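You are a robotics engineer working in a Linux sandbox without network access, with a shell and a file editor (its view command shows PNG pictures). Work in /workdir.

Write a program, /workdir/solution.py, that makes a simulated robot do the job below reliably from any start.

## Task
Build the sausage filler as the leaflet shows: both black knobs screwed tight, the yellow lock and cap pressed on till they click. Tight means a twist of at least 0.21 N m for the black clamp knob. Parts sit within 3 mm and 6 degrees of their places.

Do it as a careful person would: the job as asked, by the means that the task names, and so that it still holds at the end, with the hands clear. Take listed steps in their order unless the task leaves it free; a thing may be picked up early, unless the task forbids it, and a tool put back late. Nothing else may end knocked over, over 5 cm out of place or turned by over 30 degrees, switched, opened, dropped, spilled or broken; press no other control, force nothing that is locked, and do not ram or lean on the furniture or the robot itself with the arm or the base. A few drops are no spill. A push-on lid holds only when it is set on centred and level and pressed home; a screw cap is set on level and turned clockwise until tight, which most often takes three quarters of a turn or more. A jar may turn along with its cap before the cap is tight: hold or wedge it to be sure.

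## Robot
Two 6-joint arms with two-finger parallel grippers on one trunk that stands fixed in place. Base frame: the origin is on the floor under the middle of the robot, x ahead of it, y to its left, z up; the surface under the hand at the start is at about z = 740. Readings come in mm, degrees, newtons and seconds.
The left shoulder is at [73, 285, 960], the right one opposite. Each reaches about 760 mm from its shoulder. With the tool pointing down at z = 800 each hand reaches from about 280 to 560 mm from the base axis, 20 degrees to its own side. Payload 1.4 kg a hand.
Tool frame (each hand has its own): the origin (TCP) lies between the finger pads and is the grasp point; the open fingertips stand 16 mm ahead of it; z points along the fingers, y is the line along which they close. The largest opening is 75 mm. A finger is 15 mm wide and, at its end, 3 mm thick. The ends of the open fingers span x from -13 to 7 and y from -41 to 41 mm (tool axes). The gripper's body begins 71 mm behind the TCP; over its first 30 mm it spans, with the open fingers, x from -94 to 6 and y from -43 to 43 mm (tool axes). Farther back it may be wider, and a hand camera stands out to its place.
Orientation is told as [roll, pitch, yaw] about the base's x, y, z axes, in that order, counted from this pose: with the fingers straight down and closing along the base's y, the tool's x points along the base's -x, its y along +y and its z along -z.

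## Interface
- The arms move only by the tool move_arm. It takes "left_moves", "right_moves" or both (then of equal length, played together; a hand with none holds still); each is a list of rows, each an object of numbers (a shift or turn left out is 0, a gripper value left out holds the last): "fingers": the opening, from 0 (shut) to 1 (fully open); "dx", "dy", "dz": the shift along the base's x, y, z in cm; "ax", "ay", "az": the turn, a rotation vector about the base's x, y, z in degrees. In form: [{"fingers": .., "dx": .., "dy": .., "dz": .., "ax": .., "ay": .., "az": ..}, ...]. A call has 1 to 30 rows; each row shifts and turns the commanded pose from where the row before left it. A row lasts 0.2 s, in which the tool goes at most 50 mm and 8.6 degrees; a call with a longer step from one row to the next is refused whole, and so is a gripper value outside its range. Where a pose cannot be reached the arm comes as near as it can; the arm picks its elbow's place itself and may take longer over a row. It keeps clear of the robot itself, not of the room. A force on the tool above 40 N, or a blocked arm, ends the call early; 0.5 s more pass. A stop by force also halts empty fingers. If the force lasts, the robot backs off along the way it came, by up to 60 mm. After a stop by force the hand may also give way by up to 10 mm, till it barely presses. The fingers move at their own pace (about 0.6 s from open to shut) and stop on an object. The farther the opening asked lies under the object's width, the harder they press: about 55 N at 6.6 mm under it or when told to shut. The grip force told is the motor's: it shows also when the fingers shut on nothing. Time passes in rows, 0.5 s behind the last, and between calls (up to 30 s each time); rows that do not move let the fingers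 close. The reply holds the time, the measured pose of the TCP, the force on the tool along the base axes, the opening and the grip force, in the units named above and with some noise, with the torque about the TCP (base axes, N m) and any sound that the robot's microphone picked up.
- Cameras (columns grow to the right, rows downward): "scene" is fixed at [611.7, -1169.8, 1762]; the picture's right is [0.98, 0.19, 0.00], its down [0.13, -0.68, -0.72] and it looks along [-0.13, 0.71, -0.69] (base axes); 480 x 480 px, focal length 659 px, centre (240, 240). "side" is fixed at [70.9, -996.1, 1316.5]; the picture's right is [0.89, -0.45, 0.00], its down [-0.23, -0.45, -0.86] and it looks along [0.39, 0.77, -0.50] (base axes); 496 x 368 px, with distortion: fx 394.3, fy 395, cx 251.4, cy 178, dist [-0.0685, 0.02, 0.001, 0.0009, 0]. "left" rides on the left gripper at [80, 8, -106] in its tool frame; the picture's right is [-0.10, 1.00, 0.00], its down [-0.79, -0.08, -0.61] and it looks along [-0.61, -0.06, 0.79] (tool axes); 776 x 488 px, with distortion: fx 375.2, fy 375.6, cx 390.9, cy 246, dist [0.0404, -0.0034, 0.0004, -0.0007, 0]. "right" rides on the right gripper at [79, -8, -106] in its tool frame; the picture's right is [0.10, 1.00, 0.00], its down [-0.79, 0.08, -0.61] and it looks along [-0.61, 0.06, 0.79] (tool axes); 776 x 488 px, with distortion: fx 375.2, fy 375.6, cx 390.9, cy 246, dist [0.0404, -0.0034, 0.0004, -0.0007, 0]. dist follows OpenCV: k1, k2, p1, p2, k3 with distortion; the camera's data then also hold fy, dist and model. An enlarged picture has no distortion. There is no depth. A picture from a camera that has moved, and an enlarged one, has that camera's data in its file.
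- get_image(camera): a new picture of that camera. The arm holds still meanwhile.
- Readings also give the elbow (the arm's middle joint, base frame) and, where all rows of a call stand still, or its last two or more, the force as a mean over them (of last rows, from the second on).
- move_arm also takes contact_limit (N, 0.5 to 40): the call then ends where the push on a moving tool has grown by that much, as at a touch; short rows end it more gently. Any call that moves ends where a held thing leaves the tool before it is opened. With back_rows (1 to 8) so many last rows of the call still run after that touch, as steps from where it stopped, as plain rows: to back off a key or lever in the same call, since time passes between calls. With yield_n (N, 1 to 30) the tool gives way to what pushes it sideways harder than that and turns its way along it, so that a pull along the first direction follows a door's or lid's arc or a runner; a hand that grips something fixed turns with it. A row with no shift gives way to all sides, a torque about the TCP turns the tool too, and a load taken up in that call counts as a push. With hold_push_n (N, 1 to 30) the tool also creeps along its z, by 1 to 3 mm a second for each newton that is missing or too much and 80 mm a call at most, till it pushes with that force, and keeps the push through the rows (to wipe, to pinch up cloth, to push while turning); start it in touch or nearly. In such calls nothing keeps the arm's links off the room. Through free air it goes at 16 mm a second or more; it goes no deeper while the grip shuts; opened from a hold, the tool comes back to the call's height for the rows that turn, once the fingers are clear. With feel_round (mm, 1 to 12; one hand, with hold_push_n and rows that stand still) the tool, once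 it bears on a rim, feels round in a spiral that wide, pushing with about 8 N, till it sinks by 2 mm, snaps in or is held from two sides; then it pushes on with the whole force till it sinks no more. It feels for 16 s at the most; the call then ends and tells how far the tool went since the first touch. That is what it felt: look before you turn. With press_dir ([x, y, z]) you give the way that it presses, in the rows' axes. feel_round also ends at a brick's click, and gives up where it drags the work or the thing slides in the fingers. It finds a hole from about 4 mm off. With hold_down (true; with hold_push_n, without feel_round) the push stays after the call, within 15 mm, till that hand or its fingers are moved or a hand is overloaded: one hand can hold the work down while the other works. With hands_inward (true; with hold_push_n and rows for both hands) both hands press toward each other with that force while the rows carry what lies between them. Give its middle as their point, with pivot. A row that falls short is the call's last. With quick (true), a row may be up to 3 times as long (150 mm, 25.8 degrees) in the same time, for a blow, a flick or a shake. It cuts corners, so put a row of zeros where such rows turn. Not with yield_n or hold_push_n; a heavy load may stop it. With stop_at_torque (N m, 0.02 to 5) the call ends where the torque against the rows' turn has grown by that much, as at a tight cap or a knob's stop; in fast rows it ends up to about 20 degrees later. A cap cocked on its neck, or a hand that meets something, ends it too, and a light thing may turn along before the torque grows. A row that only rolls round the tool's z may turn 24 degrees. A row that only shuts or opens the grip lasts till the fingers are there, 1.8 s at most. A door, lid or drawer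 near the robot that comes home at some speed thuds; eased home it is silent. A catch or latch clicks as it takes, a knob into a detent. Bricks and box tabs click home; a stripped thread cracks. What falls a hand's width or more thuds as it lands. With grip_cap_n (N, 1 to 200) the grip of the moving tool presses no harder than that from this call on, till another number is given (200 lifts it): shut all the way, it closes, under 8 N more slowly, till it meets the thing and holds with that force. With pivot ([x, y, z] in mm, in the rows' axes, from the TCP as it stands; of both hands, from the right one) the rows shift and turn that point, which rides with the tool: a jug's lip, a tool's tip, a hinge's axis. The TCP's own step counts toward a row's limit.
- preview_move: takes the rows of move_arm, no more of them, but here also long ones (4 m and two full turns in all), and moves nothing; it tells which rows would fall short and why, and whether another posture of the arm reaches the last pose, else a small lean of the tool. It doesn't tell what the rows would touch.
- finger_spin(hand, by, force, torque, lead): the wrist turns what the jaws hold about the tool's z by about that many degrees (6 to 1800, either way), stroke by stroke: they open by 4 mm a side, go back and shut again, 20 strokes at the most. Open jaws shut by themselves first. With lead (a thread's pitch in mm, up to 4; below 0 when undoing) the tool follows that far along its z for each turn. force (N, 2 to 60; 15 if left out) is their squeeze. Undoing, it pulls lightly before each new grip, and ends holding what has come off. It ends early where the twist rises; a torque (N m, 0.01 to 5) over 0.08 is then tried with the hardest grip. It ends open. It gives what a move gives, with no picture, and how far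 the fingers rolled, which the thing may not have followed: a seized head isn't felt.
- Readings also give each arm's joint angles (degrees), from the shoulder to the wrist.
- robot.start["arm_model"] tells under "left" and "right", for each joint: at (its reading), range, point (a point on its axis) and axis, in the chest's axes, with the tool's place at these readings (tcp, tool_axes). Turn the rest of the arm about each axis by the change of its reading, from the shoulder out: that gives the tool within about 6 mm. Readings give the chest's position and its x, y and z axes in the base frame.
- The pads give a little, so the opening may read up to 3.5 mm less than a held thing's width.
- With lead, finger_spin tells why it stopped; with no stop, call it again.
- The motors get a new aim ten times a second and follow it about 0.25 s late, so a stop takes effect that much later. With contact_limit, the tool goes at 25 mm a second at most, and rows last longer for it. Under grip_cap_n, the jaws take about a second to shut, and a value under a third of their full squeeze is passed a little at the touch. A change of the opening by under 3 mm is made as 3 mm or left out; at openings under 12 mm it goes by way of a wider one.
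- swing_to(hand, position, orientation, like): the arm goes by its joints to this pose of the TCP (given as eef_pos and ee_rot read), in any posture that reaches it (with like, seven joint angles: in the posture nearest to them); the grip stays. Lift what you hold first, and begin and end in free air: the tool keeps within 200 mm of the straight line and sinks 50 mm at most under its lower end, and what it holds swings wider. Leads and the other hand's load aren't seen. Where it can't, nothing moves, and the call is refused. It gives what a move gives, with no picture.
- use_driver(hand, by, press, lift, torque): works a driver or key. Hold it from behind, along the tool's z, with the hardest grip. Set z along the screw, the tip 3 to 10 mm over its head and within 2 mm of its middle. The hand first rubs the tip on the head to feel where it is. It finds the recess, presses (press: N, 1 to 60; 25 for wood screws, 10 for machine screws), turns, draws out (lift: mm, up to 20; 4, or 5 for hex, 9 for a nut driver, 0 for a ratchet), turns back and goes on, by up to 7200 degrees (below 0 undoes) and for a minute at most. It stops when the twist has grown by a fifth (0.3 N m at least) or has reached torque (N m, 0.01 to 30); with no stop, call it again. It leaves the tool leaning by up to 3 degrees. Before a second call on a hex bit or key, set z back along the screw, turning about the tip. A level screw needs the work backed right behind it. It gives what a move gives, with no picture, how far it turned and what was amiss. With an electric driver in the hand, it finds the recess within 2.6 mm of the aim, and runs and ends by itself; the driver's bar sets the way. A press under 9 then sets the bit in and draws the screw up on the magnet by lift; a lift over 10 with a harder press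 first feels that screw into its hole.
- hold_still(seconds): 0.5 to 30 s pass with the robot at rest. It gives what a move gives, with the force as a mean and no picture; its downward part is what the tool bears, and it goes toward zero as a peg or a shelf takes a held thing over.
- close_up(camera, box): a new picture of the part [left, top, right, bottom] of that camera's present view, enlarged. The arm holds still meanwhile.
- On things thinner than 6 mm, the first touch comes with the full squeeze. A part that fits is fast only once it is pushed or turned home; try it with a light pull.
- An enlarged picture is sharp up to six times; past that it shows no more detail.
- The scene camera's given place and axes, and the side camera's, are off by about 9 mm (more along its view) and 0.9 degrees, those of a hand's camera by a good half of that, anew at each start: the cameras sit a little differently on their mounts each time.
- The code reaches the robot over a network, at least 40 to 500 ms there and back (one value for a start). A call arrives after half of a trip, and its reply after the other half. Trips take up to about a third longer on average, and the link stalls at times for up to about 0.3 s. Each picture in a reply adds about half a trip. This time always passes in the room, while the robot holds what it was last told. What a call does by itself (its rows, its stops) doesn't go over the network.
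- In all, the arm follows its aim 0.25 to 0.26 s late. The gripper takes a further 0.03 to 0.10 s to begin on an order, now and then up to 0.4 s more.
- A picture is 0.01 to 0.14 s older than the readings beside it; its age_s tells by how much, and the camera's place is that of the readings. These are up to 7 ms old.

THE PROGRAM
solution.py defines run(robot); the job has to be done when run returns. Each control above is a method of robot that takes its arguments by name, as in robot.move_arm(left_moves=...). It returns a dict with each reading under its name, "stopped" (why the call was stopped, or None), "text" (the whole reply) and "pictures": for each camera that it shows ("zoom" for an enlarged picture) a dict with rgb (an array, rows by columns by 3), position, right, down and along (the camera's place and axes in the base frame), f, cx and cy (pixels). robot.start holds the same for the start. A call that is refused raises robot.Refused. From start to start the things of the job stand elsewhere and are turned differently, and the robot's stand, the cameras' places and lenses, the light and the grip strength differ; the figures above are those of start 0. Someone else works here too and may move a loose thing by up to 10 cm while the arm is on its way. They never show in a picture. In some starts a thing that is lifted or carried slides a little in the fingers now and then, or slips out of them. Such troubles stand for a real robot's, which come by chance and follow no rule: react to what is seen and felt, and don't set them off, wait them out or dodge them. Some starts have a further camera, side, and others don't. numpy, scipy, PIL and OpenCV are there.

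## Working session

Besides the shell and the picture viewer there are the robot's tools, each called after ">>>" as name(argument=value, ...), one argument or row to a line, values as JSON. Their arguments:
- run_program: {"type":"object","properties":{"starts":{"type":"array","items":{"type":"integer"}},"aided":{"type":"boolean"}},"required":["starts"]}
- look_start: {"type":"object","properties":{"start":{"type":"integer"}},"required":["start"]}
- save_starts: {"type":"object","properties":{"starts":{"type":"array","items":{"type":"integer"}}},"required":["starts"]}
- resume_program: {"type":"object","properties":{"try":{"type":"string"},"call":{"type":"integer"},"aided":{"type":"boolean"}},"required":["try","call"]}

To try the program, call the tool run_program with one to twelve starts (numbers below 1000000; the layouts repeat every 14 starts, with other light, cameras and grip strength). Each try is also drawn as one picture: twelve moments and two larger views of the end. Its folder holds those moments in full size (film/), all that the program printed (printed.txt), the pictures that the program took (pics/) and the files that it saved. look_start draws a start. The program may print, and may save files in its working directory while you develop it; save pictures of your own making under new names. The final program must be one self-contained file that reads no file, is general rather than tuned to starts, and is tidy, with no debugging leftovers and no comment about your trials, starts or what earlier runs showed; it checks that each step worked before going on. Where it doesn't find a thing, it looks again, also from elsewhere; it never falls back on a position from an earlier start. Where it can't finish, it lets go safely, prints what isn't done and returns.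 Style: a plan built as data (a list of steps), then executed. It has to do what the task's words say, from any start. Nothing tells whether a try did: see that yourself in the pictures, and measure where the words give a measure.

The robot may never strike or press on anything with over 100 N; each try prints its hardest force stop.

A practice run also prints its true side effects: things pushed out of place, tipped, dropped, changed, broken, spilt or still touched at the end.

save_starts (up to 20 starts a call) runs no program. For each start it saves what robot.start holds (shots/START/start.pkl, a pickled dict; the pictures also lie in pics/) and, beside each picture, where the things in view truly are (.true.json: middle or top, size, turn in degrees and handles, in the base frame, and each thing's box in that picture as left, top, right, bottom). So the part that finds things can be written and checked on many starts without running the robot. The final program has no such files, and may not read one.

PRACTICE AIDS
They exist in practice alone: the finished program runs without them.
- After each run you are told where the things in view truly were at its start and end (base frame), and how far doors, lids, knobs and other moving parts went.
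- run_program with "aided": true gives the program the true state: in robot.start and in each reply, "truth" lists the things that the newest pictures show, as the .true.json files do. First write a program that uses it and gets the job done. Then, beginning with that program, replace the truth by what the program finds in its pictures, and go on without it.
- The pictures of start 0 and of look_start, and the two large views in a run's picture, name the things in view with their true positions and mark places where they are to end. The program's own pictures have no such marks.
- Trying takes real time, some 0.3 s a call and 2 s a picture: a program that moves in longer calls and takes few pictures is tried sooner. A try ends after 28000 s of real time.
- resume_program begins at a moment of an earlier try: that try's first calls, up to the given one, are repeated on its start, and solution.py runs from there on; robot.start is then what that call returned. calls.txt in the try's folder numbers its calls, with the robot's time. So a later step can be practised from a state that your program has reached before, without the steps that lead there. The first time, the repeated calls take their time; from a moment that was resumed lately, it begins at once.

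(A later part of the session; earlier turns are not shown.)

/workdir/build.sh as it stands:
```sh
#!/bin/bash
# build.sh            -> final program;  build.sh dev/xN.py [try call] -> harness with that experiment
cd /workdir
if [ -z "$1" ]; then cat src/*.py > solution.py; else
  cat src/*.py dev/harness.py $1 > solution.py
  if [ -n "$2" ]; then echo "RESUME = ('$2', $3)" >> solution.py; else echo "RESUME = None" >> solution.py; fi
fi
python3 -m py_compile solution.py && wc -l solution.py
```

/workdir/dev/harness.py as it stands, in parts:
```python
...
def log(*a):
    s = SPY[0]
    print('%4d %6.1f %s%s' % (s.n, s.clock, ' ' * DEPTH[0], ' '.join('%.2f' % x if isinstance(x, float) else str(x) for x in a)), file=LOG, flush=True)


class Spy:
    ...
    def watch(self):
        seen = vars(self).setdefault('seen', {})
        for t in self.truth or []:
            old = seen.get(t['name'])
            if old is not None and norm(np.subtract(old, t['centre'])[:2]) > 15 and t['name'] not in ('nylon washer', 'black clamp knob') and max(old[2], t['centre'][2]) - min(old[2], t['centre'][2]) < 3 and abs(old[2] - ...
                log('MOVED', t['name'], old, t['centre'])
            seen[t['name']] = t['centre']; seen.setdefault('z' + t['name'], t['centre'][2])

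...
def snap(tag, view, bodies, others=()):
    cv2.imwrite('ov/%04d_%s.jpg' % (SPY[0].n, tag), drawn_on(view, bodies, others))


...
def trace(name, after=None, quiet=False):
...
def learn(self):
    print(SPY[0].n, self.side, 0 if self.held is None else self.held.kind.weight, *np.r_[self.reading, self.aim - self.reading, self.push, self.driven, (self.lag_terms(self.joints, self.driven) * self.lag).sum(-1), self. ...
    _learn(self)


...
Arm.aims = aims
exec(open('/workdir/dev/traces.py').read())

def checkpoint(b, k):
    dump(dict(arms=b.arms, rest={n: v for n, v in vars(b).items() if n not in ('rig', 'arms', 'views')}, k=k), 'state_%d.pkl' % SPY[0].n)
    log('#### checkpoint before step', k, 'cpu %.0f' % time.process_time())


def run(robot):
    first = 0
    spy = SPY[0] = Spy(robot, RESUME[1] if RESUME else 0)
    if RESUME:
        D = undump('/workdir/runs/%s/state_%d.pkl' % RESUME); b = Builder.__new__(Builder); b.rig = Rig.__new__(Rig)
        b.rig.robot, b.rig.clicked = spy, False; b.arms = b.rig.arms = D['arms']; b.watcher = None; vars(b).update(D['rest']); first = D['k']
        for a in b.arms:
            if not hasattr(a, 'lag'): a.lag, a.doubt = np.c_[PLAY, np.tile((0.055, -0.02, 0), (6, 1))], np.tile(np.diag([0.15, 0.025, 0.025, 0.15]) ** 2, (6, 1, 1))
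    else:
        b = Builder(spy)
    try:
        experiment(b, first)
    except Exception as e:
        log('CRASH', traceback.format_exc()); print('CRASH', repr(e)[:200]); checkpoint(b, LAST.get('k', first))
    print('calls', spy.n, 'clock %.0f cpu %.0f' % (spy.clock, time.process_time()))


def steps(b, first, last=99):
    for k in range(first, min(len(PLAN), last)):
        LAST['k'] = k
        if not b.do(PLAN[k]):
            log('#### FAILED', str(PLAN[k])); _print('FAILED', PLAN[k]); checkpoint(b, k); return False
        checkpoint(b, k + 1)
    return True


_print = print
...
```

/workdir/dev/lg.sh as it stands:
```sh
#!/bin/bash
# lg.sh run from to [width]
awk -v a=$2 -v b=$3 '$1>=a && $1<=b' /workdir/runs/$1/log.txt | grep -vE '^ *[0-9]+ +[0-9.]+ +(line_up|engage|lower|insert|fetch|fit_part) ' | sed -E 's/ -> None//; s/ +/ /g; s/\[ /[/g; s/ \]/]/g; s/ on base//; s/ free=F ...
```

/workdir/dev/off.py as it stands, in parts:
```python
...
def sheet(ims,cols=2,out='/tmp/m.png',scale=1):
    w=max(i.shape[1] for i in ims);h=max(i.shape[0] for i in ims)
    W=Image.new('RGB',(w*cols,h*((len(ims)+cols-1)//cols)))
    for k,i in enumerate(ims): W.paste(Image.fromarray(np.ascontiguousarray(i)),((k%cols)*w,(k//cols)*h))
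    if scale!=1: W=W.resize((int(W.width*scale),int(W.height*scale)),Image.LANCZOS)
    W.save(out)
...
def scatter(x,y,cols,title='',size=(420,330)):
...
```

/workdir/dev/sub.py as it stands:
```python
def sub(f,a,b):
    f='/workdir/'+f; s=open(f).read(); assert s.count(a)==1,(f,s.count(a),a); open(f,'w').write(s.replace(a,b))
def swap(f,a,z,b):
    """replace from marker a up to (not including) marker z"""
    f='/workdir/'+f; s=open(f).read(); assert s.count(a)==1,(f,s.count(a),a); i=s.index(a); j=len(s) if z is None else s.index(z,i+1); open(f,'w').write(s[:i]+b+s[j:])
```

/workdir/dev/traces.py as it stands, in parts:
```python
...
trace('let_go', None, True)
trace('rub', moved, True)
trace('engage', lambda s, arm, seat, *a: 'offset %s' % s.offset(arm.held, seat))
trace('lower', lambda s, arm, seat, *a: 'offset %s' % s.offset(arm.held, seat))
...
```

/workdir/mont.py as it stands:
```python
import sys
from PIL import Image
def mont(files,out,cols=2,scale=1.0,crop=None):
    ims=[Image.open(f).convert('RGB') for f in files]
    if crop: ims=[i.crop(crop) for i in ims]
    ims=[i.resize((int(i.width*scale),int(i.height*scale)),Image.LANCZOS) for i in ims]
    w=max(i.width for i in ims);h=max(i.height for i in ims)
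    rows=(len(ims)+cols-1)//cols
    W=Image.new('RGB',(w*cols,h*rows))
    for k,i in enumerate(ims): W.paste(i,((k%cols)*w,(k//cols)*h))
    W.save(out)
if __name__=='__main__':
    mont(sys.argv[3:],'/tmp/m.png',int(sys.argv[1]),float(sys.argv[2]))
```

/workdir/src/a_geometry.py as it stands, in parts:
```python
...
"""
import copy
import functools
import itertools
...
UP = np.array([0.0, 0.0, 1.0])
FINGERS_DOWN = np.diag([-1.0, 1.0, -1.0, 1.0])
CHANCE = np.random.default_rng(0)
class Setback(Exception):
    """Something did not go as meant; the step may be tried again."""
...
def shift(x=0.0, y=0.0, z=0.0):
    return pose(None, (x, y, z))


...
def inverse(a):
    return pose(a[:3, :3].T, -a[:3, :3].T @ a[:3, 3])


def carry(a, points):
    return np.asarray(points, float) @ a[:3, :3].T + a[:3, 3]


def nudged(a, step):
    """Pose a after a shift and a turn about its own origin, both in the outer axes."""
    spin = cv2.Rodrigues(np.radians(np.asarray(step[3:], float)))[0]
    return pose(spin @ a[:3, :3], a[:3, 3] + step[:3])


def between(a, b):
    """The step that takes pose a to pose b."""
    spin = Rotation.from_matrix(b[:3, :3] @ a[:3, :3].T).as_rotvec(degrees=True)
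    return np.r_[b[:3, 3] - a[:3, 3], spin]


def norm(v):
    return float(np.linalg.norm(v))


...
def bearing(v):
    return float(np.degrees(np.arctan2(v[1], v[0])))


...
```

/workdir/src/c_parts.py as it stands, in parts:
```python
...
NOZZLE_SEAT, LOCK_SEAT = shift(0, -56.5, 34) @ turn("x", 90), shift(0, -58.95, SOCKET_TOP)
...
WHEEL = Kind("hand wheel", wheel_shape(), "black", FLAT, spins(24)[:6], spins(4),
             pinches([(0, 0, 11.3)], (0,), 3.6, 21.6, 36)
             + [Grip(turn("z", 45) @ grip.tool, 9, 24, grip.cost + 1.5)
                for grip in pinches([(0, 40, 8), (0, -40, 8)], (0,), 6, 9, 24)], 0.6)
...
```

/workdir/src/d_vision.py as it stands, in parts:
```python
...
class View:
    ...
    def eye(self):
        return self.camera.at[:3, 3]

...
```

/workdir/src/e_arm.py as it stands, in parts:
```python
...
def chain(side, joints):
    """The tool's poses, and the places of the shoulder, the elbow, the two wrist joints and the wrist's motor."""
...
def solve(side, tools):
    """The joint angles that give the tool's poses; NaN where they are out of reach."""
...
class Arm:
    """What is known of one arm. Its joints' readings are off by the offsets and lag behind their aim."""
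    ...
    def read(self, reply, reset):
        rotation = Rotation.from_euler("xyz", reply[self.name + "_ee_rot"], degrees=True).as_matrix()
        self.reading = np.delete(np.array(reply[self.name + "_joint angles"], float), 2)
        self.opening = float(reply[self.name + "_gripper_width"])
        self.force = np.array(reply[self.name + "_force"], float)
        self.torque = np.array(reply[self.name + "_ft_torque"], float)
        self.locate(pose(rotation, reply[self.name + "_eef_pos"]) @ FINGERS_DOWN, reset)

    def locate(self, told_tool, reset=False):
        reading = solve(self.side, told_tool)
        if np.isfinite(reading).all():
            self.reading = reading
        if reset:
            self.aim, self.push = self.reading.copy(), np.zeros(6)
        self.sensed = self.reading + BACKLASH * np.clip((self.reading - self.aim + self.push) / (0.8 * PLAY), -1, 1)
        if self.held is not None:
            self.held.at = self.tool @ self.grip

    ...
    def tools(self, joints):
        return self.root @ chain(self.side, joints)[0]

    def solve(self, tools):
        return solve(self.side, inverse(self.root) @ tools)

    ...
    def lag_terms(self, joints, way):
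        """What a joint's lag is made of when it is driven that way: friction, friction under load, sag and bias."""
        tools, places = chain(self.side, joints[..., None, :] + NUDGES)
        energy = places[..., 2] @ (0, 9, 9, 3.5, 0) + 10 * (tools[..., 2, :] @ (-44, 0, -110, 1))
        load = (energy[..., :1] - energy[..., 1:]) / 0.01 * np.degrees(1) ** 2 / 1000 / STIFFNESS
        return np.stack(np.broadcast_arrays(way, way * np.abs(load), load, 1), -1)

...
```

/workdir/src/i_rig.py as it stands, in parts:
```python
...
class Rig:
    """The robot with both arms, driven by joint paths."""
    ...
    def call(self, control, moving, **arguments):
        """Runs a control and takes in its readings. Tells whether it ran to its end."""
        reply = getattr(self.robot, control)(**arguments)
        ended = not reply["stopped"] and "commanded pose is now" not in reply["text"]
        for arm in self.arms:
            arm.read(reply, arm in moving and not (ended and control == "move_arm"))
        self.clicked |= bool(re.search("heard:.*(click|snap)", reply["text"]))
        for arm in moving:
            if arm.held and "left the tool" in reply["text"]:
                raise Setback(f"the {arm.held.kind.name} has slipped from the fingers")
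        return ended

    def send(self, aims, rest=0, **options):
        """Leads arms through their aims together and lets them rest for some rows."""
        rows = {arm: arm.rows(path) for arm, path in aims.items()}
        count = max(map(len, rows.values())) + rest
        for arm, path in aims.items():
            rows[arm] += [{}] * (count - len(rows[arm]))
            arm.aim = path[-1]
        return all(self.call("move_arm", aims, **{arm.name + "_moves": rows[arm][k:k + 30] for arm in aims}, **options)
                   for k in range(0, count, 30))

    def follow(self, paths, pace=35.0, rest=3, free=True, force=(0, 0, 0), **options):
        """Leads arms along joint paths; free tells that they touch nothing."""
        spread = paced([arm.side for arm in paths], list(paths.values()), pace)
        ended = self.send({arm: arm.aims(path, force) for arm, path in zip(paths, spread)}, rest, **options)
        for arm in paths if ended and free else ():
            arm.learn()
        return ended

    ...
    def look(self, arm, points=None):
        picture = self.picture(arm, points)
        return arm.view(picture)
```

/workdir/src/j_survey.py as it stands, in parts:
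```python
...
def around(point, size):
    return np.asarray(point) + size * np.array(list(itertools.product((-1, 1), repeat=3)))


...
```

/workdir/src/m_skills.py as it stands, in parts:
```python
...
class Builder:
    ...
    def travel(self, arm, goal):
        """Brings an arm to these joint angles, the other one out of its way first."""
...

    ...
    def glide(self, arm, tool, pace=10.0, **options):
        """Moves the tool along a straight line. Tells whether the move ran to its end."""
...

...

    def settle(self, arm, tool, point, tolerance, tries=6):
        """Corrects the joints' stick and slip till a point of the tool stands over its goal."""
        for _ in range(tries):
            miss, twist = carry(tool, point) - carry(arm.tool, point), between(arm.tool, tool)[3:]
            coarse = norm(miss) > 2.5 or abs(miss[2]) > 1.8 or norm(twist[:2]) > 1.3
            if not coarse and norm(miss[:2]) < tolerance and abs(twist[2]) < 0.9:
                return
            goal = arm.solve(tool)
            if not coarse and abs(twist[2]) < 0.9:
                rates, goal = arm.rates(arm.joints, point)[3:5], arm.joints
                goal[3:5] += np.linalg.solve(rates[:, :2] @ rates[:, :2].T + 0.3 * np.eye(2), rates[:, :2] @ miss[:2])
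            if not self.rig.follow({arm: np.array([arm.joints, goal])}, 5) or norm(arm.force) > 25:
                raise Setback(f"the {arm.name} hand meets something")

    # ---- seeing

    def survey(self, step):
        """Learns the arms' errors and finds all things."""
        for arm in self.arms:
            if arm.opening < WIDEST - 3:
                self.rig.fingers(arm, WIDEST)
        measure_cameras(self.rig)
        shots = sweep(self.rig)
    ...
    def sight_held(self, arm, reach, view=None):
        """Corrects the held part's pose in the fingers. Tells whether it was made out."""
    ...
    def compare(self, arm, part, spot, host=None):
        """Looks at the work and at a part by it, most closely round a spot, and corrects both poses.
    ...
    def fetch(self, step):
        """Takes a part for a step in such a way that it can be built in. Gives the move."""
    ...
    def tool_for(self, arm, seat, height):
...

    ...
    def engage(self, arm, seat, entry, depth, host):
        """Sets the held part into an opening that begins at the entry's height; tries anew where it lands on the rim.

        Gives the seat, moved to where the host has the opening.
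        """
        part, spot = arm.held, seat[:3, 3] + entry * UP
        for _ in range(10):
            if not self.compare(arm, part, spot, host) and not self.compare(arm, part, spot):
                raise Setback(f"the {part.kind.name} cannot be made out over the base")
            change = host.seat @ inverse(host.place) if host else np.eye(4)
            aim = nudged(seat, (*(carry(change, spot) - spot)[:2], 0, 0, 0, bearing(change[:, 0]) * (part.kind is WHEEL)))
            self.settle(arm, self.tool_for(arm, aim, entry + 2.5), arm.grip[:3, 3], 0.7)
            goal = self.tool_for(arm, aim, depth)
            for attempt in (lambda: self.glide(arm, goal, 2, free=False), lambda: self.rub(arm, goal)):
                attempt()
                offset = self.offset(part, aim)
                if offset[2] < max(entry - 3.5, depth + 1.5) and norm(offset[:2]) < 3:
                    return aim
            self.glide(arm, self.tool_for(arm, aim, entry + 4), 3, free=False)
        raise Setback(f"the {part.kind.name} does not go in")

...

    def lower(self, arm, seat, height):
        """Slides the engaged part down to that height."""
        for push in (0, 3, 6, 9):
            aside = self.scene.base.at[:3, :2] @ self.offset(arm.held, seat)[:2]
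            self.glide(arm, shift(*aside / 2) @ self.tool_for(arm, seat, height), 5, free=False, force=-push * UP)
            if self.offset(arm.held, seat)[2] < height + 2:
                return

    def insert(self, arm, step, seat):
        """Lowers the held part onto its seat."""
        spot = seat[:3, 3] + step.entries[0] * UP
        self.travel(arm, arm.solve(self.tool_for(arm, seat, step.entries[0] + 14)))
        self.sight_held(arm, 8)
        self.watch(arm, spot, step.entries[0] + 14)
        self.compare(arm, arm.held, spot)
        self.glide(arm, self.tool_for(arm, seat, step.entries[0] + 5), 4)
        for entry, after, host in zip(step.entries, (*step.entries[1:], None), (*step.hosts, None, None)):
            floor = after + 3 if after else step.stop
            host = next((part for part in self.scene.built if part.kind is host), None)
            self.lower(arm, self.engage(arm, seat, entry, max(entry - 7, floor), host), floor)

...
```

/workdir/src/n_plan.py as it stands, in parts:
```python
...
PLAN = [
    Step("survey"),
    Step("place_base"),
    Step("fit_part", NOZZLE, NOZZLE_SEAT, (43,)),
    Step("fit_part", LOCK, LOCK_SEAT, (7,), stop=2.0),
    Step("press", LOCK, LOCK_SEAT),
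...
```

>>> resume_program(
  try="031_start10",
  call=147,
  aided=true,
)

```text
start 10: the program ran to its end; ended at 724 s after 94 calls; force stops 0; side effects: wf nozzle is still touched; picture: runs/032_start10/film.png
truly, at the start (base frame, mm): sausage filler base middle [514.0, -11.0, 841.0], turned 89.0 degrees; filling nozzle middle [671.0, 83.0, 753.0], turned -144.0 degrees; blue sealing ring middle [436.0, 406.0, 756.0], turned -106.0 degrees; filler barrel middle [551.0, 248.0, 795.0], turned -100.0 degrees; piston middle [756.0, 229.0, 829.0], turned 97.0 degrees; red bridge middle [636.0, -253.0, 761.0], turned -92.0 degrees; nylon washer middle [535.0, -156.0, 742.0], turned 67.0 degrees; nylon washer middle [427.0, -284.0, 742.0], turned -111.0 degrees; hand wheel middle [610.0, -418.0, 747.0], turned -68.0 degrees; yellow nozzle lock middle [560.0, 158.0, 746.0], turned 146.0 degrees; black clamp knob middle [326.0, -80.0, 748.0], turned -132.0 degrees; black clamp knob middle [391.0, -19.0, 748.0], turned 70.0 degrees; yellow spindle cap middle [387.0, 41.0, 748.0], turned 173.0 degrees; washer rest middle [390.0, -190.0, 747.0], turned -90.0 degrees; nozzle rest middle [430.0, 170.0, 748.0], turned -90.0 degrees; lock rest middle [390.0, 260.0, 746.0], turned -90.0 degrees
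truly, at the end (base frame, mm): sausage filler base middle [384.0, -1.0, 841.0], turned 166.0 degrees; filling nozzle middle [393.0, 102.0, 818.0], turned 165.0 degrees; blue sealing ring middle [436.0, 406.0, 756.0], turned -106.0 degrees; filler barrel middle [551.0, 248.0, 795.0], turned -100.0 degrees; piston middle [756.0, 229.0, 829.0], turned 97.0 degrees; red bridge middle [636.0, -253.0, 761.0], turned -92.0 degrees; nylon washer middle [535.0, -156.0, 742.0], turned 67.0 degrees; nylon washer middle [427.0, -284.0, 742.0], turned -111.0 degrees; hand wheel middle [610.0, -418.0, 747.0], turned -68.0 degrees; yellow nozzle lock middle [306.0, 377.0, 746.0], turned -106.0 degrees; black clamp knob middle [319.0, -153.0, 748.0], turned -151.0 degrees; black clamp knob middle [375.0, -418.0, 748.0], turned -4.0 degrees; yellow spindle cap middle [305.0, 230.0, 748.0], turned -175.0 degrees; nozzle rest middle [430.0, 170.0, 748.0], turned -90.0 degrees; lock rest middle [390.0, 260.0, 746.0], turned -90.0 degrees; washer rest middle [390.0, -190.0, 747.0], turned -90.0 degrees
calls 241 clock 723 cpu 14
```

```bash
cd /workdir && bash dev/lg.sh 032_start10 183 300 330 | grep -E "before|after|still|! move|compare|sight_held" | grep -v "View obj"| sed -E 's/compare.*true/true/; s/base \[.*tilt/tilt/; s/move_arm \{.hold_push_n.: ([0-9]+), .feel_round.: ([0-9]+)[^}]*\}/push \1 wide \2/' | cut -c1-300
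```

```text
 183 525.7 before [0.5 0.7 46.1 -0.3 0.2 -0.3] aim-read [-0.5 1.1 0.7 -1.1 -1 -0.3]
 184 543.9 ! push 4 wide 4 the left tool went since the first touch: [2.9, 1.0, -2.2]
 184 543.9 after 18.2 s [-3.3 3.7 41.4 1.3 7.1 -2.2] [5.3 -0.2 5.8]
 185 545.6 still [-0.1 0 0 -0 -0.1 -0.4] [4.6 -0.2 5.8]
 189 545.6 true [-7.8 -97.6 72] relerr [-1.1 -0.6 0.1] tilt 99.3/11 yaw -5.0/-6
 191 551.4 sight_held left 6 -> True sup 0.84/93 open 18.5 err [-2 -0.9 -0.1] tilt 100.9
 193 560.6 before [6.9 0 39.3 0.3 -2.1 1.3] aim-read [0.3 -1.7 -2.4 -1.3 1.2 -2.1]
 194 579 ! push 4 wide 3 the left tool went since the first touch: [0.2, 0.0, 0.1]
 194 579 after 18.4 s [7.4 1.4 38.7 0.3 -0.6 1.4] [1.9 4.2 7.8]
 195 580.7 still [0 0 0 0 0 0] [2.4 4.4 8.4]
 199 580.7 true [7.2 -100.1 67] relerr [0.2 -3.1 5.6] tilt 97.1/16 yaw -0.9/-3
 201 586.2 sight_held left 6 -> True sup 0.82/99 open 18.5 err [-1.8 -1.4 1] tilt 105.1
 203 595.2 before [4 0 44.8 -0.6 -0.9 -0.3] aim-read [-0.8 1 -1.5 -2.1 -0.6 -0.7]
 204 612.7 ! push 8 wide 4 the left tool went since the first touch: [-0.3, 0.8, -0.2]
 204 612.7 after 17.5 s [3.1 -0.1 46.5 3 7.1 1.4] [0.5 6.2 10]
 205 614.5 still [0 0 -0.1 0.1 0.1 -0] [0.5 5.7 11]
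 209 614.5 true [3.3 -101 78] relerr [0.1 0.4 0.3] tilt 93.4/9 yaw 1.6/2
 211 620 sight_held left 6 -> True sup 0.80/98 open 18.5 err [-2.5 -1.2 -1.6] tilt 92.3
 213 628.4 before [3.1 -0.1 43.4 -1.3 -1.3 -0.9] aim-read [-1 -2 0.9 -2.9 -1.1 1]
 214 645.5 ! push 2 wide 4 the left tool went since the first touch: [0.0, 0.8, -1.5]
 214 645.5 after 17.1 s [1.3 -4.5 42.9 0.1 -5.5 1.6] [2.6 -2.5 3.2]
 215 647.3 still [0 0 0 0 0 0] [2.1 -1.6 3.8]
 219 647.3 true [4.3 -100.8 77] relerr [-0.3 -0.7 -0] tilt 90.1/5 yaw 1.1/1
 221 653.5 sight_held left 6 -> True sup 0.82/100 open 18.5 err [-0.4 0.9 -0.3] tilt 90.7
 223 659.9 before [1.7 1.1 44.5 0.4 0 -0.4] aim-read [0.4 1.2 -2.4 0.9 1.5 0.9]
 224 677.7 ! push 4 wide 5 the left tool went since the first touch: [-2.6, 2.9, -2.8]
 224 677.7 after 17.8 s [4 1.4 41.3 0.7 6.8 2.7] [1.5 2.3 7.8]
 225 679.5 still [0 -0 0.1 -0.2 0.1 0] [1.1 2.7 8]
 229 679.5 true [4.8 -102.7 75] relerr [0.1 0.2 0.4] tilt 91.6/8 yaw 3.2/3
 231 685.5 sight_held left 6 -> True sup 0.80/101 open 18.5 err [-1.7 -0.7 -0.8] tilt 91.2
 233 693.5 before [1.3 -0.5 32.5 -0.3 -1.1 0.1] aim-read [-0.7 -3.8 -1.7 1.6 -0.7 -0.6]
 234 714.3 ! push 4 wide 4 the left tool went since the first touch: [1.1, 0.6, -2.7]
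 234 714.3 after 20.8 s [-0.1 -3.4 14.3 1.7 -0.3 -2.3] [4.1 -1.9 8.2]
 235 716 still [0 0 0 0 0 0] [5.4 -2.7 7.5]
 239 716 true [-0.5 -102 48] relerr [-0.2 0 0.4] tilt 90.2/2 yaw -1.2/-1
 241 723.4 sight_held left 6 -> True sup 0.86/101 open 18.5 err [-0.8 -0.5 -0.5] tilt 90.3
```

```bash
cd /workdir && cat > dev/t15.py <<'E'
exec(open('dev/off.py').read())
ims=[]
a=Arm.__new__(Arm)
for st,side in ((8,-1),(10,1),(13,1)):
    L=np.loadtxt(f'runs/031_start{st}/lag.txt'); L=L[L[:,1]==side]; a.side=side
    q,lag,push,drv,pred,mv=(L[:,3+6*k:9+6*k] for k in range(6))
    load=np.array([a.lag_terms(x,np.ones(6))[:,2] for x in q])
    for j in (1,2,3,4):
        m=np.abs(mv[:,j])>0.08; big=np.abs(mv[m,j])>3
        ims.append(scatter(load[m,j],(lag-push)[m,j].clip(-4,4),np.where(mv[m,j]>0,0,2)+~big,f's{st} J{j+1} lag vs load',(400,290)))
sheet(ims,4)
E
OMP_NUM_THREADS=1 python3 dev/t15.py
```

```text
(no output)
```

View /tmp/m.png

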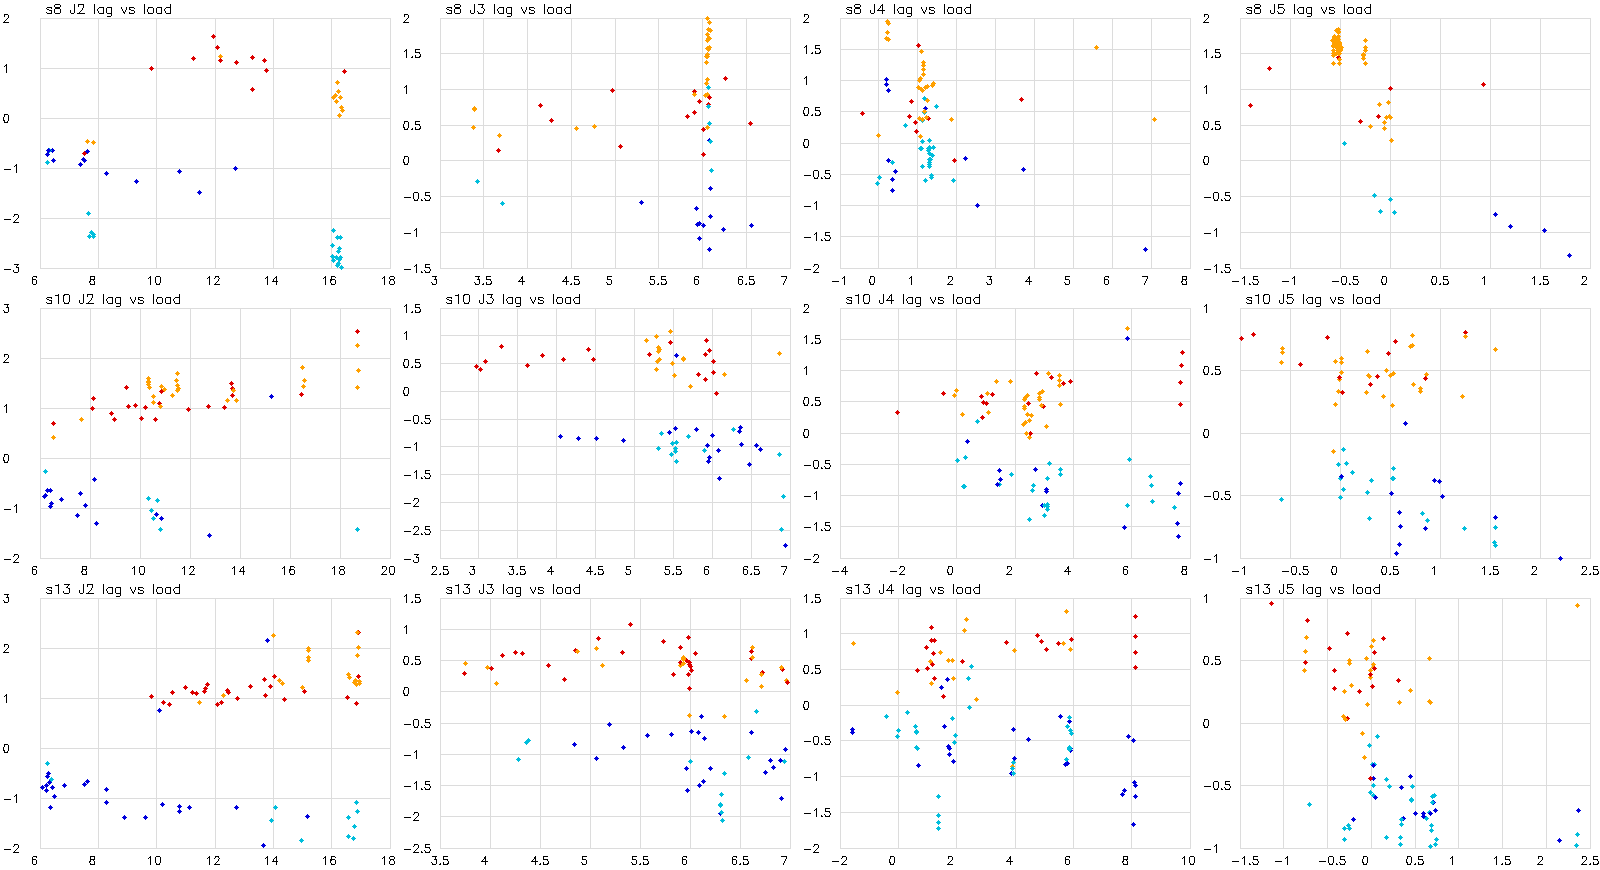

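```bash
cd /workdir && cp -r src /tmp/src_bak2 && cat dev/sub.py && python3 - <<'E'
exec(open('dev/sub.py').read())
sub('src/i_rig.py','''            arm.read(reply, arm in moving and not (ended and control == "move_arm"))
''','''            arm.read(reply, arm in moving and not ended)
''')
sub('src/i_rig.py','''    def send(self, aims''','''    def regain(self, arm):
        """Sets the arm's aim anew: after a stop it is known only to within the joints' friction."""
        told = chain(arm.side, arm.aim)[0] @ FINGERS_DOWN
        with contextlib.suppress(self.robot.Refused):
            arm.astray = not self.call("swing_to", [arm], hand=arm.name, position=told[:3, 3].tolist(),
                                       orientation=Rotation.from_matrix(told[:3, :3]).as_euler("xyz", degrees=True).tolist(),
                                       like=np.insert(arm.aim, 2, 0).tolist())

    def send(self, aims''')
sub('src/i_rig.py','''        for arm in paths if ended and free else ():
            arm.learn()''','''        for arm in paths:
            if free and not arm.astray:
                arm.learn()''')
sub('src/a_geometry.py','import copy\n','import contextlib\nimport copy\n')
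sub('src/e_arm.py','''            self.aim, self.push = self.reading.copy(), np.zeros(6)
''','''            self.aim, self.push, self.astray = self.reading.copy(), np.zeros(6), True
''')
sub('src/m_skills.py','''            if way:
                return True
''','''            if way:
                if arm.astray:
                    self.rig.regain(arm)
                return True
''')
swap('src/m_skills.py','    def settle(self','    # ---- seeing','''    def settle(self, arm, tool, point, tolerance, tries=6):
        """Corrects the joints' stick and slip till a point of the tool would meet its goal by the shoulder's lift alone."""
        for _ in range(tries):
            miss, twist = carry(tool, point) - carry(arm.tool, point), between(arm.tool, tool)[3:]
            rates = arm.rates(arm.joints, point)
            aside = (miss - rates[1] * miss[2] / rates[1, 2])[:2]
            coarse = norm(aside) > 2.5 or abs(miss[2]) > 1.8 or norm(twist[:2]) > 1.3 or abs(twist[2]) > 0.9
            if not coarse and norm(aside) < tolerance:
                return
            goal = arm.solve(tool) if coarse else arm.joints
            if not coarse:
                wrist = (rates - rates[1] * rates[:, 2:] / rates[1, 2])[3:5, :2]
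                goal[3:5] += np.linalg.solve(wrist @ wrist.T + 0.3 * np.eye(2), wrist @ aside)
            if not self.rig.follow({arm: np.array([arm.joints, goal])}, 5) or norm(arm.force) > 25:
                raise Setback(f"the {arm.name} hand meets something")

    def dipped(self, arm, joints, point, depth):
        """The joints after the shoulder alone has lowered a point of the tool by that much."""
        return joints - (0, depth / arm.rates(joints, point)[1, 2], 0, 0, 0, 0)

''')
swap('src/m_skills.py','''        for _ in range(10):
            if not self.compare(arm, part, spot, host)''','    def lower(self','''        for attempt in range(16):
            if not self.compare(arm, part, spot, host) and not self.compare(arm, part, spot):
                raise Setback(f"the {part.kind.name} cannot be made out over the base")
            change = host.seat @ inverse(host.place) if host else np.eye(4)
            aim = nudged(seat, (*(carry(change, spot) - spot)[:2], 0, 0, 0, bearing(change[:, 0]) * (part.kind is WHEEL)))
            point, guess = arm.grip[:3, 3], shift(*CHANCE.normal(0, min(0.12 * attempt, 0.7), 2)) @ aim
            mouth = arm.solve(self.tool_for(arm, guess, entry - 0.5))
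            self.settle(arm, arm.tools(self.dipped(arm, mouth, point, -3.5)), point, 0.6)
            for _ in range(2):
                goal = self.dipped(arm, arm.joints, point, self.offset(part, aim)[2] - depth)
                self.rig.follow({arm: np.array([arm.joints, goal])}, 2, free=False)
                offset = self.offset(part, aim)
                if offset[2] < max(entry - 3.5, depth + 1.5) and norm(offset[:2]) < 3.5:
                    return aim
                if offset[2] > entry - 1.5:
                    break
            self.glide(arm, self.tool_for(arm, aim, entry + 4), 3, free=False)
        raise Setback(f"the {part.kind.name} does not go in")

''')
sub('src/m_skills.py','max(entry - 7, floor)','max(entry - 6, floor)')
sub('dev/harness.py',"        for a in b.arms:\n","        for a in b.arms:\n            a.astray = getattr(a, 'astray', True)\n")
t=open('dev/traces.py').read().replace("trace('rub', moved, True)\n","")
t+='''_follow = Rig.follow
def follow(self, paths, pace=35.0, *a, **k):
    r = _follow(self, paths, pace, *a, **k)
    for arm, p in paths.items():
        if pace == 2 and len(p) == 2: log('dip', 'miss', between(arm.tool, arm.tools(p[-1])), 'dq', (arm.joints - p[0]).round(2).tolist(), 'F', arm.force.round())
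    return r
Rig.follow = follow
'''
open('dev/traces.py','w').write(t)
E
cat > dev/x7.py <<'E'
def experiment(b, first):
    step = PLAN[first]; move = b.fetch(step); arm = move.arm
    seat = shift(z=-step.release) @ inverse(b.scene.base.at) @ move.goal; entry = step.entries[0]; spot = seat[:3, 3] + entry * UP
    b.travel(arm, arm.solve(b.tool_for(arm, seat, entry + 14))); b.sight_held(arm, 8); b.watch(arm, spot, entry + 14)
    b.compare(arm, arm.held, spot); checkpoint(b, first)
    for k in range(5):
        b.glide(arm, b.tool_for(arm, seat, entry + 5), 4)
        b.engage(arm, seat, entry, entry - 6, None)
        b.glide(arm, b.tool_for(arm, seat, entry + 14), 4, free=False)
E
./build.sh dev/x7.py 031_start10 147
```

```text
def sub(f,a,b):
    f='/workdir/'+f; s=open(f).read(); assert s.count(a)==1,(f,s.count(a),a); open(f,'w').write(s.replace(a,b))
def swap(f,a,z,b):
    """replace from marker a up to (not including) marker z"""
    f='/workdir/'+f; s=open(f).read(); assert s.count(a)==1,(f,s.count(a),a); i=s.index(a); j=len(s) if z is None else s.index(z,i+1); open(f,'w').write(s[:i]+b+s[j:])
2682 solution.py
```

>>> resume_program(
  try="031_start10",
  call=147,
  aided=true,
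)

```text
start 10: the program ran to its end; ended at 788 s after 200 calls; force stops 0; side effects: wf nozzle is still touched; picture: runs/033_start10/film.png
truly, at the start (base frame, mm): sausage filler base middle [514.0, -11.0, 841.0], turned 89.0 degrees; filling nozzle middle [671.0, 83.0, 753.0], turned -144.0 degrees; blue sealing ring middle [436.0, 406.0, 756.0], turned -106.0 degrees; filler barrel middle [551.0, 248.0, 795.0], turned -100.0 degrees; piston middle [756.0, 229.0, 829.0], turned 97.0 degrees; red bridge middle [636.0, -253.0, 761.0], turned -92.0 degrees; nylon washer middle [535.0, -156.0, 742.0], turned 67.0 degrees; nylon washer middle [427.0, -284.0, 742.0], turned -111.0 degrees; hand wheel middle [610.0, -418.0, 747.0], turned -68.0 degrees; yellow nozzle lock middle [560.0, 158.0, 746.0], turned 146.0 degrees; black clamp knob middle [326.0, -80.0, 748.0], turned -132.0 degrees; black clamp knob middle [391.0, -19.0, 748.0], turned 70.0 degrees; yellow spindle cap middle [387.0, 41.0, 748.0], turned 173.0 degrees; washer rest middle [390.0, -190.0, 747.0], turned -90.0 degrees; nozzle rest middle [430.0, 170.0, 748.0], turned -90.0 degrees; lock rest middle [390.0, 260.0, 746.0], turned -90.0 degrees
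truly, at the end (base frame, mm): sausage filler base middle [384.0, -1.0, 841.0], turned 166.0 degrees; filling nozzle middle [407.0, 92.0, 823.0], turned 166.0 degrees; blue sealing ring middle [436.0, 406.0, 756.0], turned -106.0 degrees; filler barrel middle [551.0, 248.0, 795.0], turned -100.0 degrees; piston middle [756.0, 229.0, 829.0], turned 97.0 degrees; red bridge middle [636.0, -253.0, 761.0], turned -92.0 degrees; nylon washer middle [535.0, -156.0, 742.0], turned 67.0 degrees; nylon washer middle [427.0, -284.0, 742.0], turned -111.0 degrees; hand wheel middle [610.0, -418.0, 747.0], turned -68.0 degrees; yellow nozzle lock middle [306.0, 376.0, 746.0], turned -106.0 degrees; black clamp knob middle [319.0, -153.0, 748.0], turned -151.0 degrees; black clamp knob middle [375.0, -418.0, 748.0], turned -4.0 degrees; yellow spindle cap middle [305.0, 230.0, 748.0], turned -175.0 degrees; nozzle rest middle [430.0, 170.0, 748.0], turned -90.0 degrees; lock rest middle [390.0, 260.0, 746.0], turned -90.0 degrees; washer rest middle [390.0, -190.0, 747.0], turned -90.0 degrees
CRASH Setback('the nozzle does not go in')
calls 347 clock 788 cpu 22
```

```bash
cd /workdir && grep -E "swing" runs/033_start10/log.txt | cut -c1-400; bash dev/lg.sh 033_start10 183 400 330 | grep -E "dip|=engage|compare|settle" | grep -v "View obj"| sed -E 's/compare.*true/true/; s/base \[.*tilt/tilt/; s/(settle|glide) (right|left) \[[^]]*\] \[[^]]*\]/\1/' | cut -c1-130 | head -50
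```

```text
 150  446.3     ! swing_to {'hand': 'left', 'position': [560.0272180236726, 173.50329159955243, 787.0711346200205], 'orientation': [-0.8551815767778932, 10.99978668262699, -120.62805014628226], 'like': [22.501579370732543, 63.684501568973396, 0.0, 54.10447304435149, 61.499261341545676, 101.00987185152275, -98.11272409027615]} 
 179  519.7   ! swing_to {'hand': 'right', 'position': [251.18080910891902, 41.21697502817409, 941.1918524341794], 'orientation': [22.870371843638544, -36.146454473170664, -23.648155250882315], 'like': [69.26798253856747, 6.3203699814238465, 0.0, 112.35335561416052, 35.475320265873506, 124.23228782084684, 77.2778561956224]} 
 183 519.7 true [-1.5 -102.3 92] relerr [-0.4 0.3 0.2] tilt 89.1/1 yaw 0.4/0
 188 525.9 true [0.4 -101.8 81] relerr [0.3 0.3 0.1] tilt 90.3/1 yaw -0.3/0
 190 533.2 settle 0.60 miss [1.1 -0.5 1.6 -0 -0.6 -0.2] F [0 -0 2]
 191 535.9 dip miss [-2 0.2 -1.4 0.6 0.3 -0.1] dq [-0.26, 1.01, -0.01, -0.4, -0.41, 0.01] F [-3 0 2]
 191 535.9 =engage -> [0 -56.5 34] offset [0.4 -0.7 38.7 0.5 -0.7 0.3]
 197 541.4 true [-0.8 -101 83] relerr [-0.7 -0.3 -0.3] tilt 89.7/1 yaw 0.1/0
 202 553.8 settle 0.60 miss [0.2 0.4 0.7 -0.1 -0.2 0] F [1 0 -3]
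 203 556.8 dip miss [-4.5 1.7 -6 0.6 1.2 -0.2] dq [-0.03, 0.48, -0.08, -0.65, 0.06, 0.23] F [-7 3 3]
 208 559.4 true [-0.1 -99.8 83] relerr [-0.5 0.4 -0.4] tilt 91.0/1 yaw -0.1/0
 209 564.8 settle 0.60 miss [-0.6 0.1 -0.6 -0 0.4 0] F [0 0 3]
 210 567.8 dip miss [-4.4 2.5 -6.4 0.8 1.4 0.3] dq [-0.01, 0.65, -0.09, -0.62, -0.19, -0.32] F [-4 2 5]
 215 570.5 true [-0.5 -102 82] relerr [-0 0.5 0.4] tilt 90.4/0 yaw -0.1/0
 216 575.9 settle 0.60 miss [-0.1 0.5 -1.5 0.2 0.2 -0.1] F [1 1 2]
 217 579.1 dip miss [-3.5 1.4 -6.7 0.7 1.1 0.1] dq [-0.1, 0.62, 0.02, -0.38, -0.17, -0.1] F [-4 2 6]
 222 581.7 true [0.2 -100.8 81] relerr [-0.4 0.1 -0.2] tilt 90.6/1 yaw 0.2/0
 225 590.7 settle 0.60 miss [0 0.1 -1.2 0.4 -0 0.1] F [6 -2 -3]
 226 593.9 dip miss [-1.3 2.6 -6.4 0.8 0.7 0] dq [0.09, 0.58, 0.08, -0.23, -0.37, 0.27] F [-4 2 6]
 231 595.9 true [2.1 -100.3 81] relerr [-0.2 -0.4 -0.2] tilt 90.5/1 yaw -0.2/0
 235 606.8 settle 0.60 miss [0.5 -0.7 1.6 -0.1 -0 -0.1] F [-1 1 2]
 236 609.6 dip miss [-1.9 2.7 -6.6 0.7 0.8 0.2] dq [0.09, 0.2, -0.11, -0.06, -0.33, 0.01] F [-5 3 6]
 241 612.2 true [1.4 -101.5 81] relerr [-0.2 -0.1 0.2] tilt 90.4/1 yaw 0.2/0
 247 626.5 settle 0.60 miss [-0.2 -0.5 1.5 0 -0.3 0] F [-5 0 -0]
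 248 629.3 dip miss [-4.3 2.7 -6.8 0.6 0.9 0.1] dq [-0.0, 0.55, -0.65, 0.14, -0.22, 0.02] F [-7 1 3]
 253 631.2 true [-1.8 -101.3 82] relerr [-0.1 -0.2 -0.7] tilt 90.0/1 yaw 0.4/0
 255 638.2 settle 0.60 miss [0.1 0 -1.1 -0.2 -0.6 -0.3] F [6 -2 -2]
 256 641.3 dip miss [-1.3 3 -6.2 0.9 0.7 0.2] dq [0.08, 0.6, 0.04, -0.23, -0.52, 0.09] F [-2 2 7]
 261 643.2 true [0.4 -101.8 81] relerr [0 0.2 0.2] tilt 90.8/1 yaw -0.3/0
 267 657.7 settle 0.60 miss [-0.5 -0.4 0.5 -0.1 0.2 0.2] F [1 1 3]
 268 660.6 dip miss [-3 1.9 -6.5 0.6 1.2 0.1] dq [0.07, 0.27, 0.09, -0.47, 0.02, 0.02] F [-4 2 6]
 273 663.2 true [-3.7 -101.8 84] relerr [0.4 -0.3 -0.3] tilt 90.8/0 yaw 0.3/0
 278 675.6 settle 0.60 miss [0.6 0.2 1.4 -0 0 0.1] F [-2 2 3]
 279 678.4 dip miss [-3.7 1.7 -7.2 0.6 1.3 0] dq [0.0, 0.14, -0.06, -0.32, 0.02, -0.05] F [-2 3 5]
 284 681 true [-3.2 -103.7 83] relerr [0.4 0 0.2] tilt 90.0/1 yaw 0.6/1
 289 693.5 settle 0.60 miss [0.3 -0.1 1.3 -0.6 0.1 0.3] F [0 1 2]
 290 696.3 dip miss [-2.4 0.6 -6.4 0.4 1.1 -0.1] dq [-0.04, 0.01, 0.19, -0.26, 0.12, -0.01] F [-2 2 7]
 295 698.2 true [-2.2 -103.5 84] relerr [0 0.3 0.2] tilt 90.6/0 yaw 0.3/0
 301 712.5 settle 0.60 miss [0.8 0.3 1.8 0.1 -0.2 -0] F [1 2 2]
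 302 715.3 dip miss [-2.4 1 -6.7 0.4 0.9 -0] dq [-0.04, 0.09, -0.06, 0.04, -0.01, 0.01] F [-1 1 7]
 307 717.9 true [-2 -104.4 82] relerr [0.2 0.5 -0.3] tilt 90.0/1 yaw 0.6/1
 309 725.2 settle 0.60 miss [0 0 -0.4 -0.3 -0.2 0.2] F [-4 2 1]
 310 728.1 dip miss [-1.6 0.8 -6.3 0.5 0.6 -0] dq [-0.09, 0.42, -0.03, 0.18, -0.2, -0.02] F [-5 3 5]
 315 730.2 true [-0.5 -102 84] relerr [-0.2 0.1 -0.6] tilt 89.6/1 yaw 0.3/0
 317 737.6 settle 0.60 miss [0.2 -0.1 -0.2 0.7 -0.2 -0.1] F [1 -1 3]
 318 740.6 dip miss [-1.7 1.7 -5.4 1 0.5 0.1] dq [-0.21, 0.69, 0.05, -0.2, -0.79, -0.11] F [-4 2 5]
 323 743.3 true [-1.5 -102.3 83] relerr [0.4 -0 -0.1] tilt 90.6/0 yaw 0.3/0
 329 757.4 settle 0.60 miss [-0.2 0.2 0.4 -0.8 0.2 0.2] F [-4 2 1]
 330 760.4 dip miss [-2.3 0.7 -6.7 0.3 0.9 -0] dq [0.01, 0.22, -0.12, 0.19, 0.16, -0.01] F [-5 3 5]
 335 763 true [1.2 -100.6 83] relerr [-0.9 -0.3 -0.2] tilt 90.0/1 yaw 0.1/0
 338 772 settle 0.60 miss [-0.1 0.4 -0 -0.2 -0.4 -0] F [-4 2 0]
 339 775 dip miss [-4 1.7 -6.1 0.9 1.1 0.2] dq [-0.19, 0.59, -0.11, -0.4, -0.4, -0.27] F [-5 1 3]
```

```bash
cd /workdir && grep compare runs/033_start10/log.txt | sed -E 's/.*base (\[[^]]*\]).*/\1/' | tr '\n' ' '; cat > dev/x7.py <<'E'
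def experiment(b, first):
    step = PLAN[first]; arm = b.move.arm; part = arm.held
    seat = shift(z=-step.release) @ inverse(b.scene.base.at) @ b.move.goal; entry = step.entries[0]; spot = seat[:3, 3] + entry * UP
    seat = NOZZLE_SEAT
    for k in range(6):
        point = arm.grip[:3, 3]
        hover = lambda: arm.tools(b.dipped(arm, arm.solve(b.tool_for(arm, seat, entry - 0.5)), point, -3.5))
        b.glide(arm, hover(), 3, free=False); b.settle(arm, hover(), point, 1.5)
        b.compare(arm, part, spot); b.settle(arm, hover(), point, 0.5); log('ready', b.offset(part, seat))
        goal = b.dipped(arm, arm.joints, point, b.offset(part, seat)[2] - entry + 5)
        b.rig.follow({arm: np.array([arm.joints, goal])}, 2, free=False); log('down', b.offset(part, seat))
        b.compare(arm, part, spot); log('seen', b.offset(part, seat))
        if k < 3:
            v = b.rig.look(b.watcher, around(carry(b.scene.base.at, (0, -59, 60)), np.array([18, 18, 8]))); snap('zoom', v, [])
            v = b.rig.look(arm, around(carry(b.scene.base.at, (0, -59, 60)), np.array([18, 18, 8]))); snap('zoom', v, [])
        b.glide(arm, b.tool_for(arm, seat, entry + 5), 3, free=False)
E
./build.sh dev/x7.py 033_start10 183; ls runs/033_start10
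```

```text
[-1.  -0.4  0.2 -0.2] [-0.4  1.   0.5 -0.2] [-0.9 -0.3  0.5 -0.3] [-0.7  0.6  0.7 -0.2] [-0.8 -0.   0.4 -0.2] [-0.6  0.   0.5 -0.2] [-0.1  0.5  0.5 -0.1] [-0.1  0.5  0.6 -0.1] [-0.6  0.1  0.4 -0.1] [-0.   0.3  0.6 -0.2] [ 0.5  1.1  0.2 -0. ] [-0.3  0.4  0.3 -0.1] [ 0.1  1.4  0.5 -0.1] [-0.3  0.6  0.7 -0.1] [-0.4  0.3  0.3 -0.1] [-0.4  0.3  0.6 -0.1] [-0.3  0.7  0.1 -0. ] [-0.6  0.5  0.1 -0.1] 2689 solution.py
calls.txt
film
film.png
lag.txt
log.txt
ov
pics
printed.txt
replies.txt
solution.py
state_183.pkl
state_347.pkl
```

>>> resume_program(
  try="033_start10",
  call=183,
  aided=true,
)

```text
start 10: the program ran to its end; ended at 655 s after 93 calls; force stops 0; side effects: wf nozzle is still touched; picture: runs/034_start10/film.png
truly, at the start (base frame, mm): sausage filler base middle [514.0, -11.0, 841.0], turned 89.0 degrees; filling nozzle middle [671.0, 83.0, 753.0], turned -144.0 degrees; blue sealing ring middle [436.0, 406.0, 756.0], turned -106.0 degrees; filler barrel middle [551.0, 248.0, 795.0], turned -100.0 degrees; piston middle [756.0, 229.0, 829.0], turned 97.0 degrees; red bridge middle [636.0, -253.0, 761.0], turned -92.0 degrees; nylon washer middle [535.0, -156.0, 742.0], turned 67.0 degrees; nylon washer middle [427.0, -284.0, 742.0], turned -111.0 degrees; hand wheel middle [610.0, -418.0, 747.0], turned -68.0 degrees; yellow nozzle lock middle [560.0, 158.0, 746.0], turned 146.0 degrees; black clamp knob middle [326.0, -80.0, 748.0], turned -132.0 degrees; black clamp knob middle [391.0, -19.0, 748.0], turned 70.0 degrees; yellow spindle cap middle [387.0, 41.0, 748.0], turned 173.0 degrees; washer rest middle [390.0, -190.0, 747.0], turned -90.0 degrees; nozzle rest middle [430.0, 170.0, 748.0], turned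 -90.0 degrees; lock rest middle [390.0, 260.0, 746.0], turned -90.0 degrees
truly, at the end (base frame, mm): sausage filler base middle [384.0, -1.0, 841.0], turned 166.0 degrees; filling nozzle middle [409.0, 94.0, 822.0], turned 167.0 degrees; blue sealing ring middle [436.0, 406.0, 756.0], turned -106.0 degrees; filler barrel middle [551.0, 248.0, 795.0], turned -100.0 degrees; piston middle [756.0, 229.0, 829.0], turned 97.0 degrees; red bridge middle [636.0, -253.0, 761.0], turned -92.0 degrees; nylon washer middle [535.0, -156.0, 742.0], turned 67.0 degrees; nylon washer middle [427.0, -284.0, 742.0], turned -111.0 degrees; hand wheel middle [610.0, -418.0, 747.0], turned -68.0 degrees; yellow nozzle lock middle [306.0, 376.0, 746.0], turned -106.0 degrees; black clamp knob middle [319.0, -153.0, 748.0], turned -151.0 degrees; black clamp knob middle [375.0, -418.0, 748.0], turned -4.0 degrees; yellow spindle cap middle [305.0, 230.0, 748.0], turned -175.0 degrees; nozzle rest middle [430.0, 170.0, 748.0], turned -90.0 degrees; lock rest middle [390.0, 260.0, 746.0], turned -90.0 degrees; washer rest middle [390.0, -190.0, 747.0], turned -90.0 degrees
calls 276 clock 655 cpu 13
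```

```bash
cd /workdir && bash dev/lg.sh 034_start10 183 400 330 | grep -E "ready|down|seen|compare" | grep -v "View obj"| sed -E 's/compare.*true/true/; s/base \[.*tilt/tilt/' | cut -c1-130 | head -50; python3 mont.py 2 0.9 $(ls runs/034_start10/ov/*zoom*.jpg | head -4)
```

```text
 188 525.8 true [0.2 -100.8 81] relerr [-1 0.4 -0.1] tilt 90.4/1 yaw -0.5/-1
 189 531.1 ready [-0.5 -0.1 44.9 0 1.2 -0.6]
 190 533.9 down [-1.6 -0.1 42.6 0 1.4 -0.8]
 194 533.9 true [-1.8 -101.3 78] relerr [0 0.2 -0.1] tilt 90.8/1 yaw -1.0/-1
 194 533.9 seen [-1 0.5 44.4 0.6 1.7 -1]
 202 544.1 true [-2.7 -101.5 80] relerr [0.2 0.6 0.2] tilt 90.5/0 yaw 0.1/0
 206 554.7 ready [-0.9 0.4 46.1 0.2 -0.2 -0.6]
 207 557.7 down [-1.7 1.3 43.8 0.1 -0.1 -0.6]
 211 557.7 true [-3 -100.6 78] relerr [0.4 0.4 0.4] tilt 90.5/0 yaw -0.4/0
 211 557.7 seen [-2.2 1.4 44.6 0.3 -0 -0.4]
 219 566.7 true [-1 -100.1 80] relerr [-0.4 0.3 0.5] tilt 90.6/1 yaw 0.2/0
 221 573.9 ready [-0.5 -0.2 44.7 0.2 0.3 0.1]
 222 576.7 down [-0.1 0.2 43.8 0.2 0.2 0.1]
 226 576.7 true [0.2 -100.8 78] relerr [0.1 0.3 0.4] tilt 90.4/1 yaw 0.1/0
 226 576.7 seen [0.2 1.1 44.6 0.2 1.3 0.1]
 234 587 true [-2 -100.3 79] relerr [-0.1 0.1 0.1] tilt 90.0/0 yaw 0.4/0
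 240 601.2 ready [-1.8 1 47.5 0.4 0.6 -0.2]
 241 604.2 down [-0.5 -2 38.7 0.2 -0.3 -0.2]
 245 604.2 true [0.4 -101.8 73] relerr [-0.5 0.2 -0.2] tilt 90.3/1 yaw -0.1/0
 245 604.2 seen [0 0 39 0.2 -0 -0.1]
 251 612.6 true [-1.5 -102.3 79] relerr [-0 0.3 0.1] tilt 90.4/1 yaw 0.1/0
 253 619.8 ready [-0.8 -0 45 0.5 0 -0.2]
 254 622.6 down [0.6 0.5 37.5 0.4 -0.7 -0.2]
 258 622.6 true [0.4 -101.8 71] relerr [-0.4 0.2 0.4] tilt 90.5/1 yaw 0.2/0
 258 622.6 seen [-0.2 0 37.7 0.4 -0.3 0.2]
 265 632.8 true [-0.1 -99.8 79] relerr [0.4 0.1 0.2] tilt 90.5/1 yaw -0.3/0
 270 645.3 ready [-1.5 0.6 46.1 0.4 0.5 0.2]
 271 648.4 down [-0.3 -0.3 44 1 -0.1 0.4]
 275 648.4 true [0.2 -100.8 78] relerr [-0.3 0.5 0.1] tilt 91.4/1 yaw 0.3/1
 275 648.4 seen [-0.4 1.3 45 1.2 -0.2 0.3]
```

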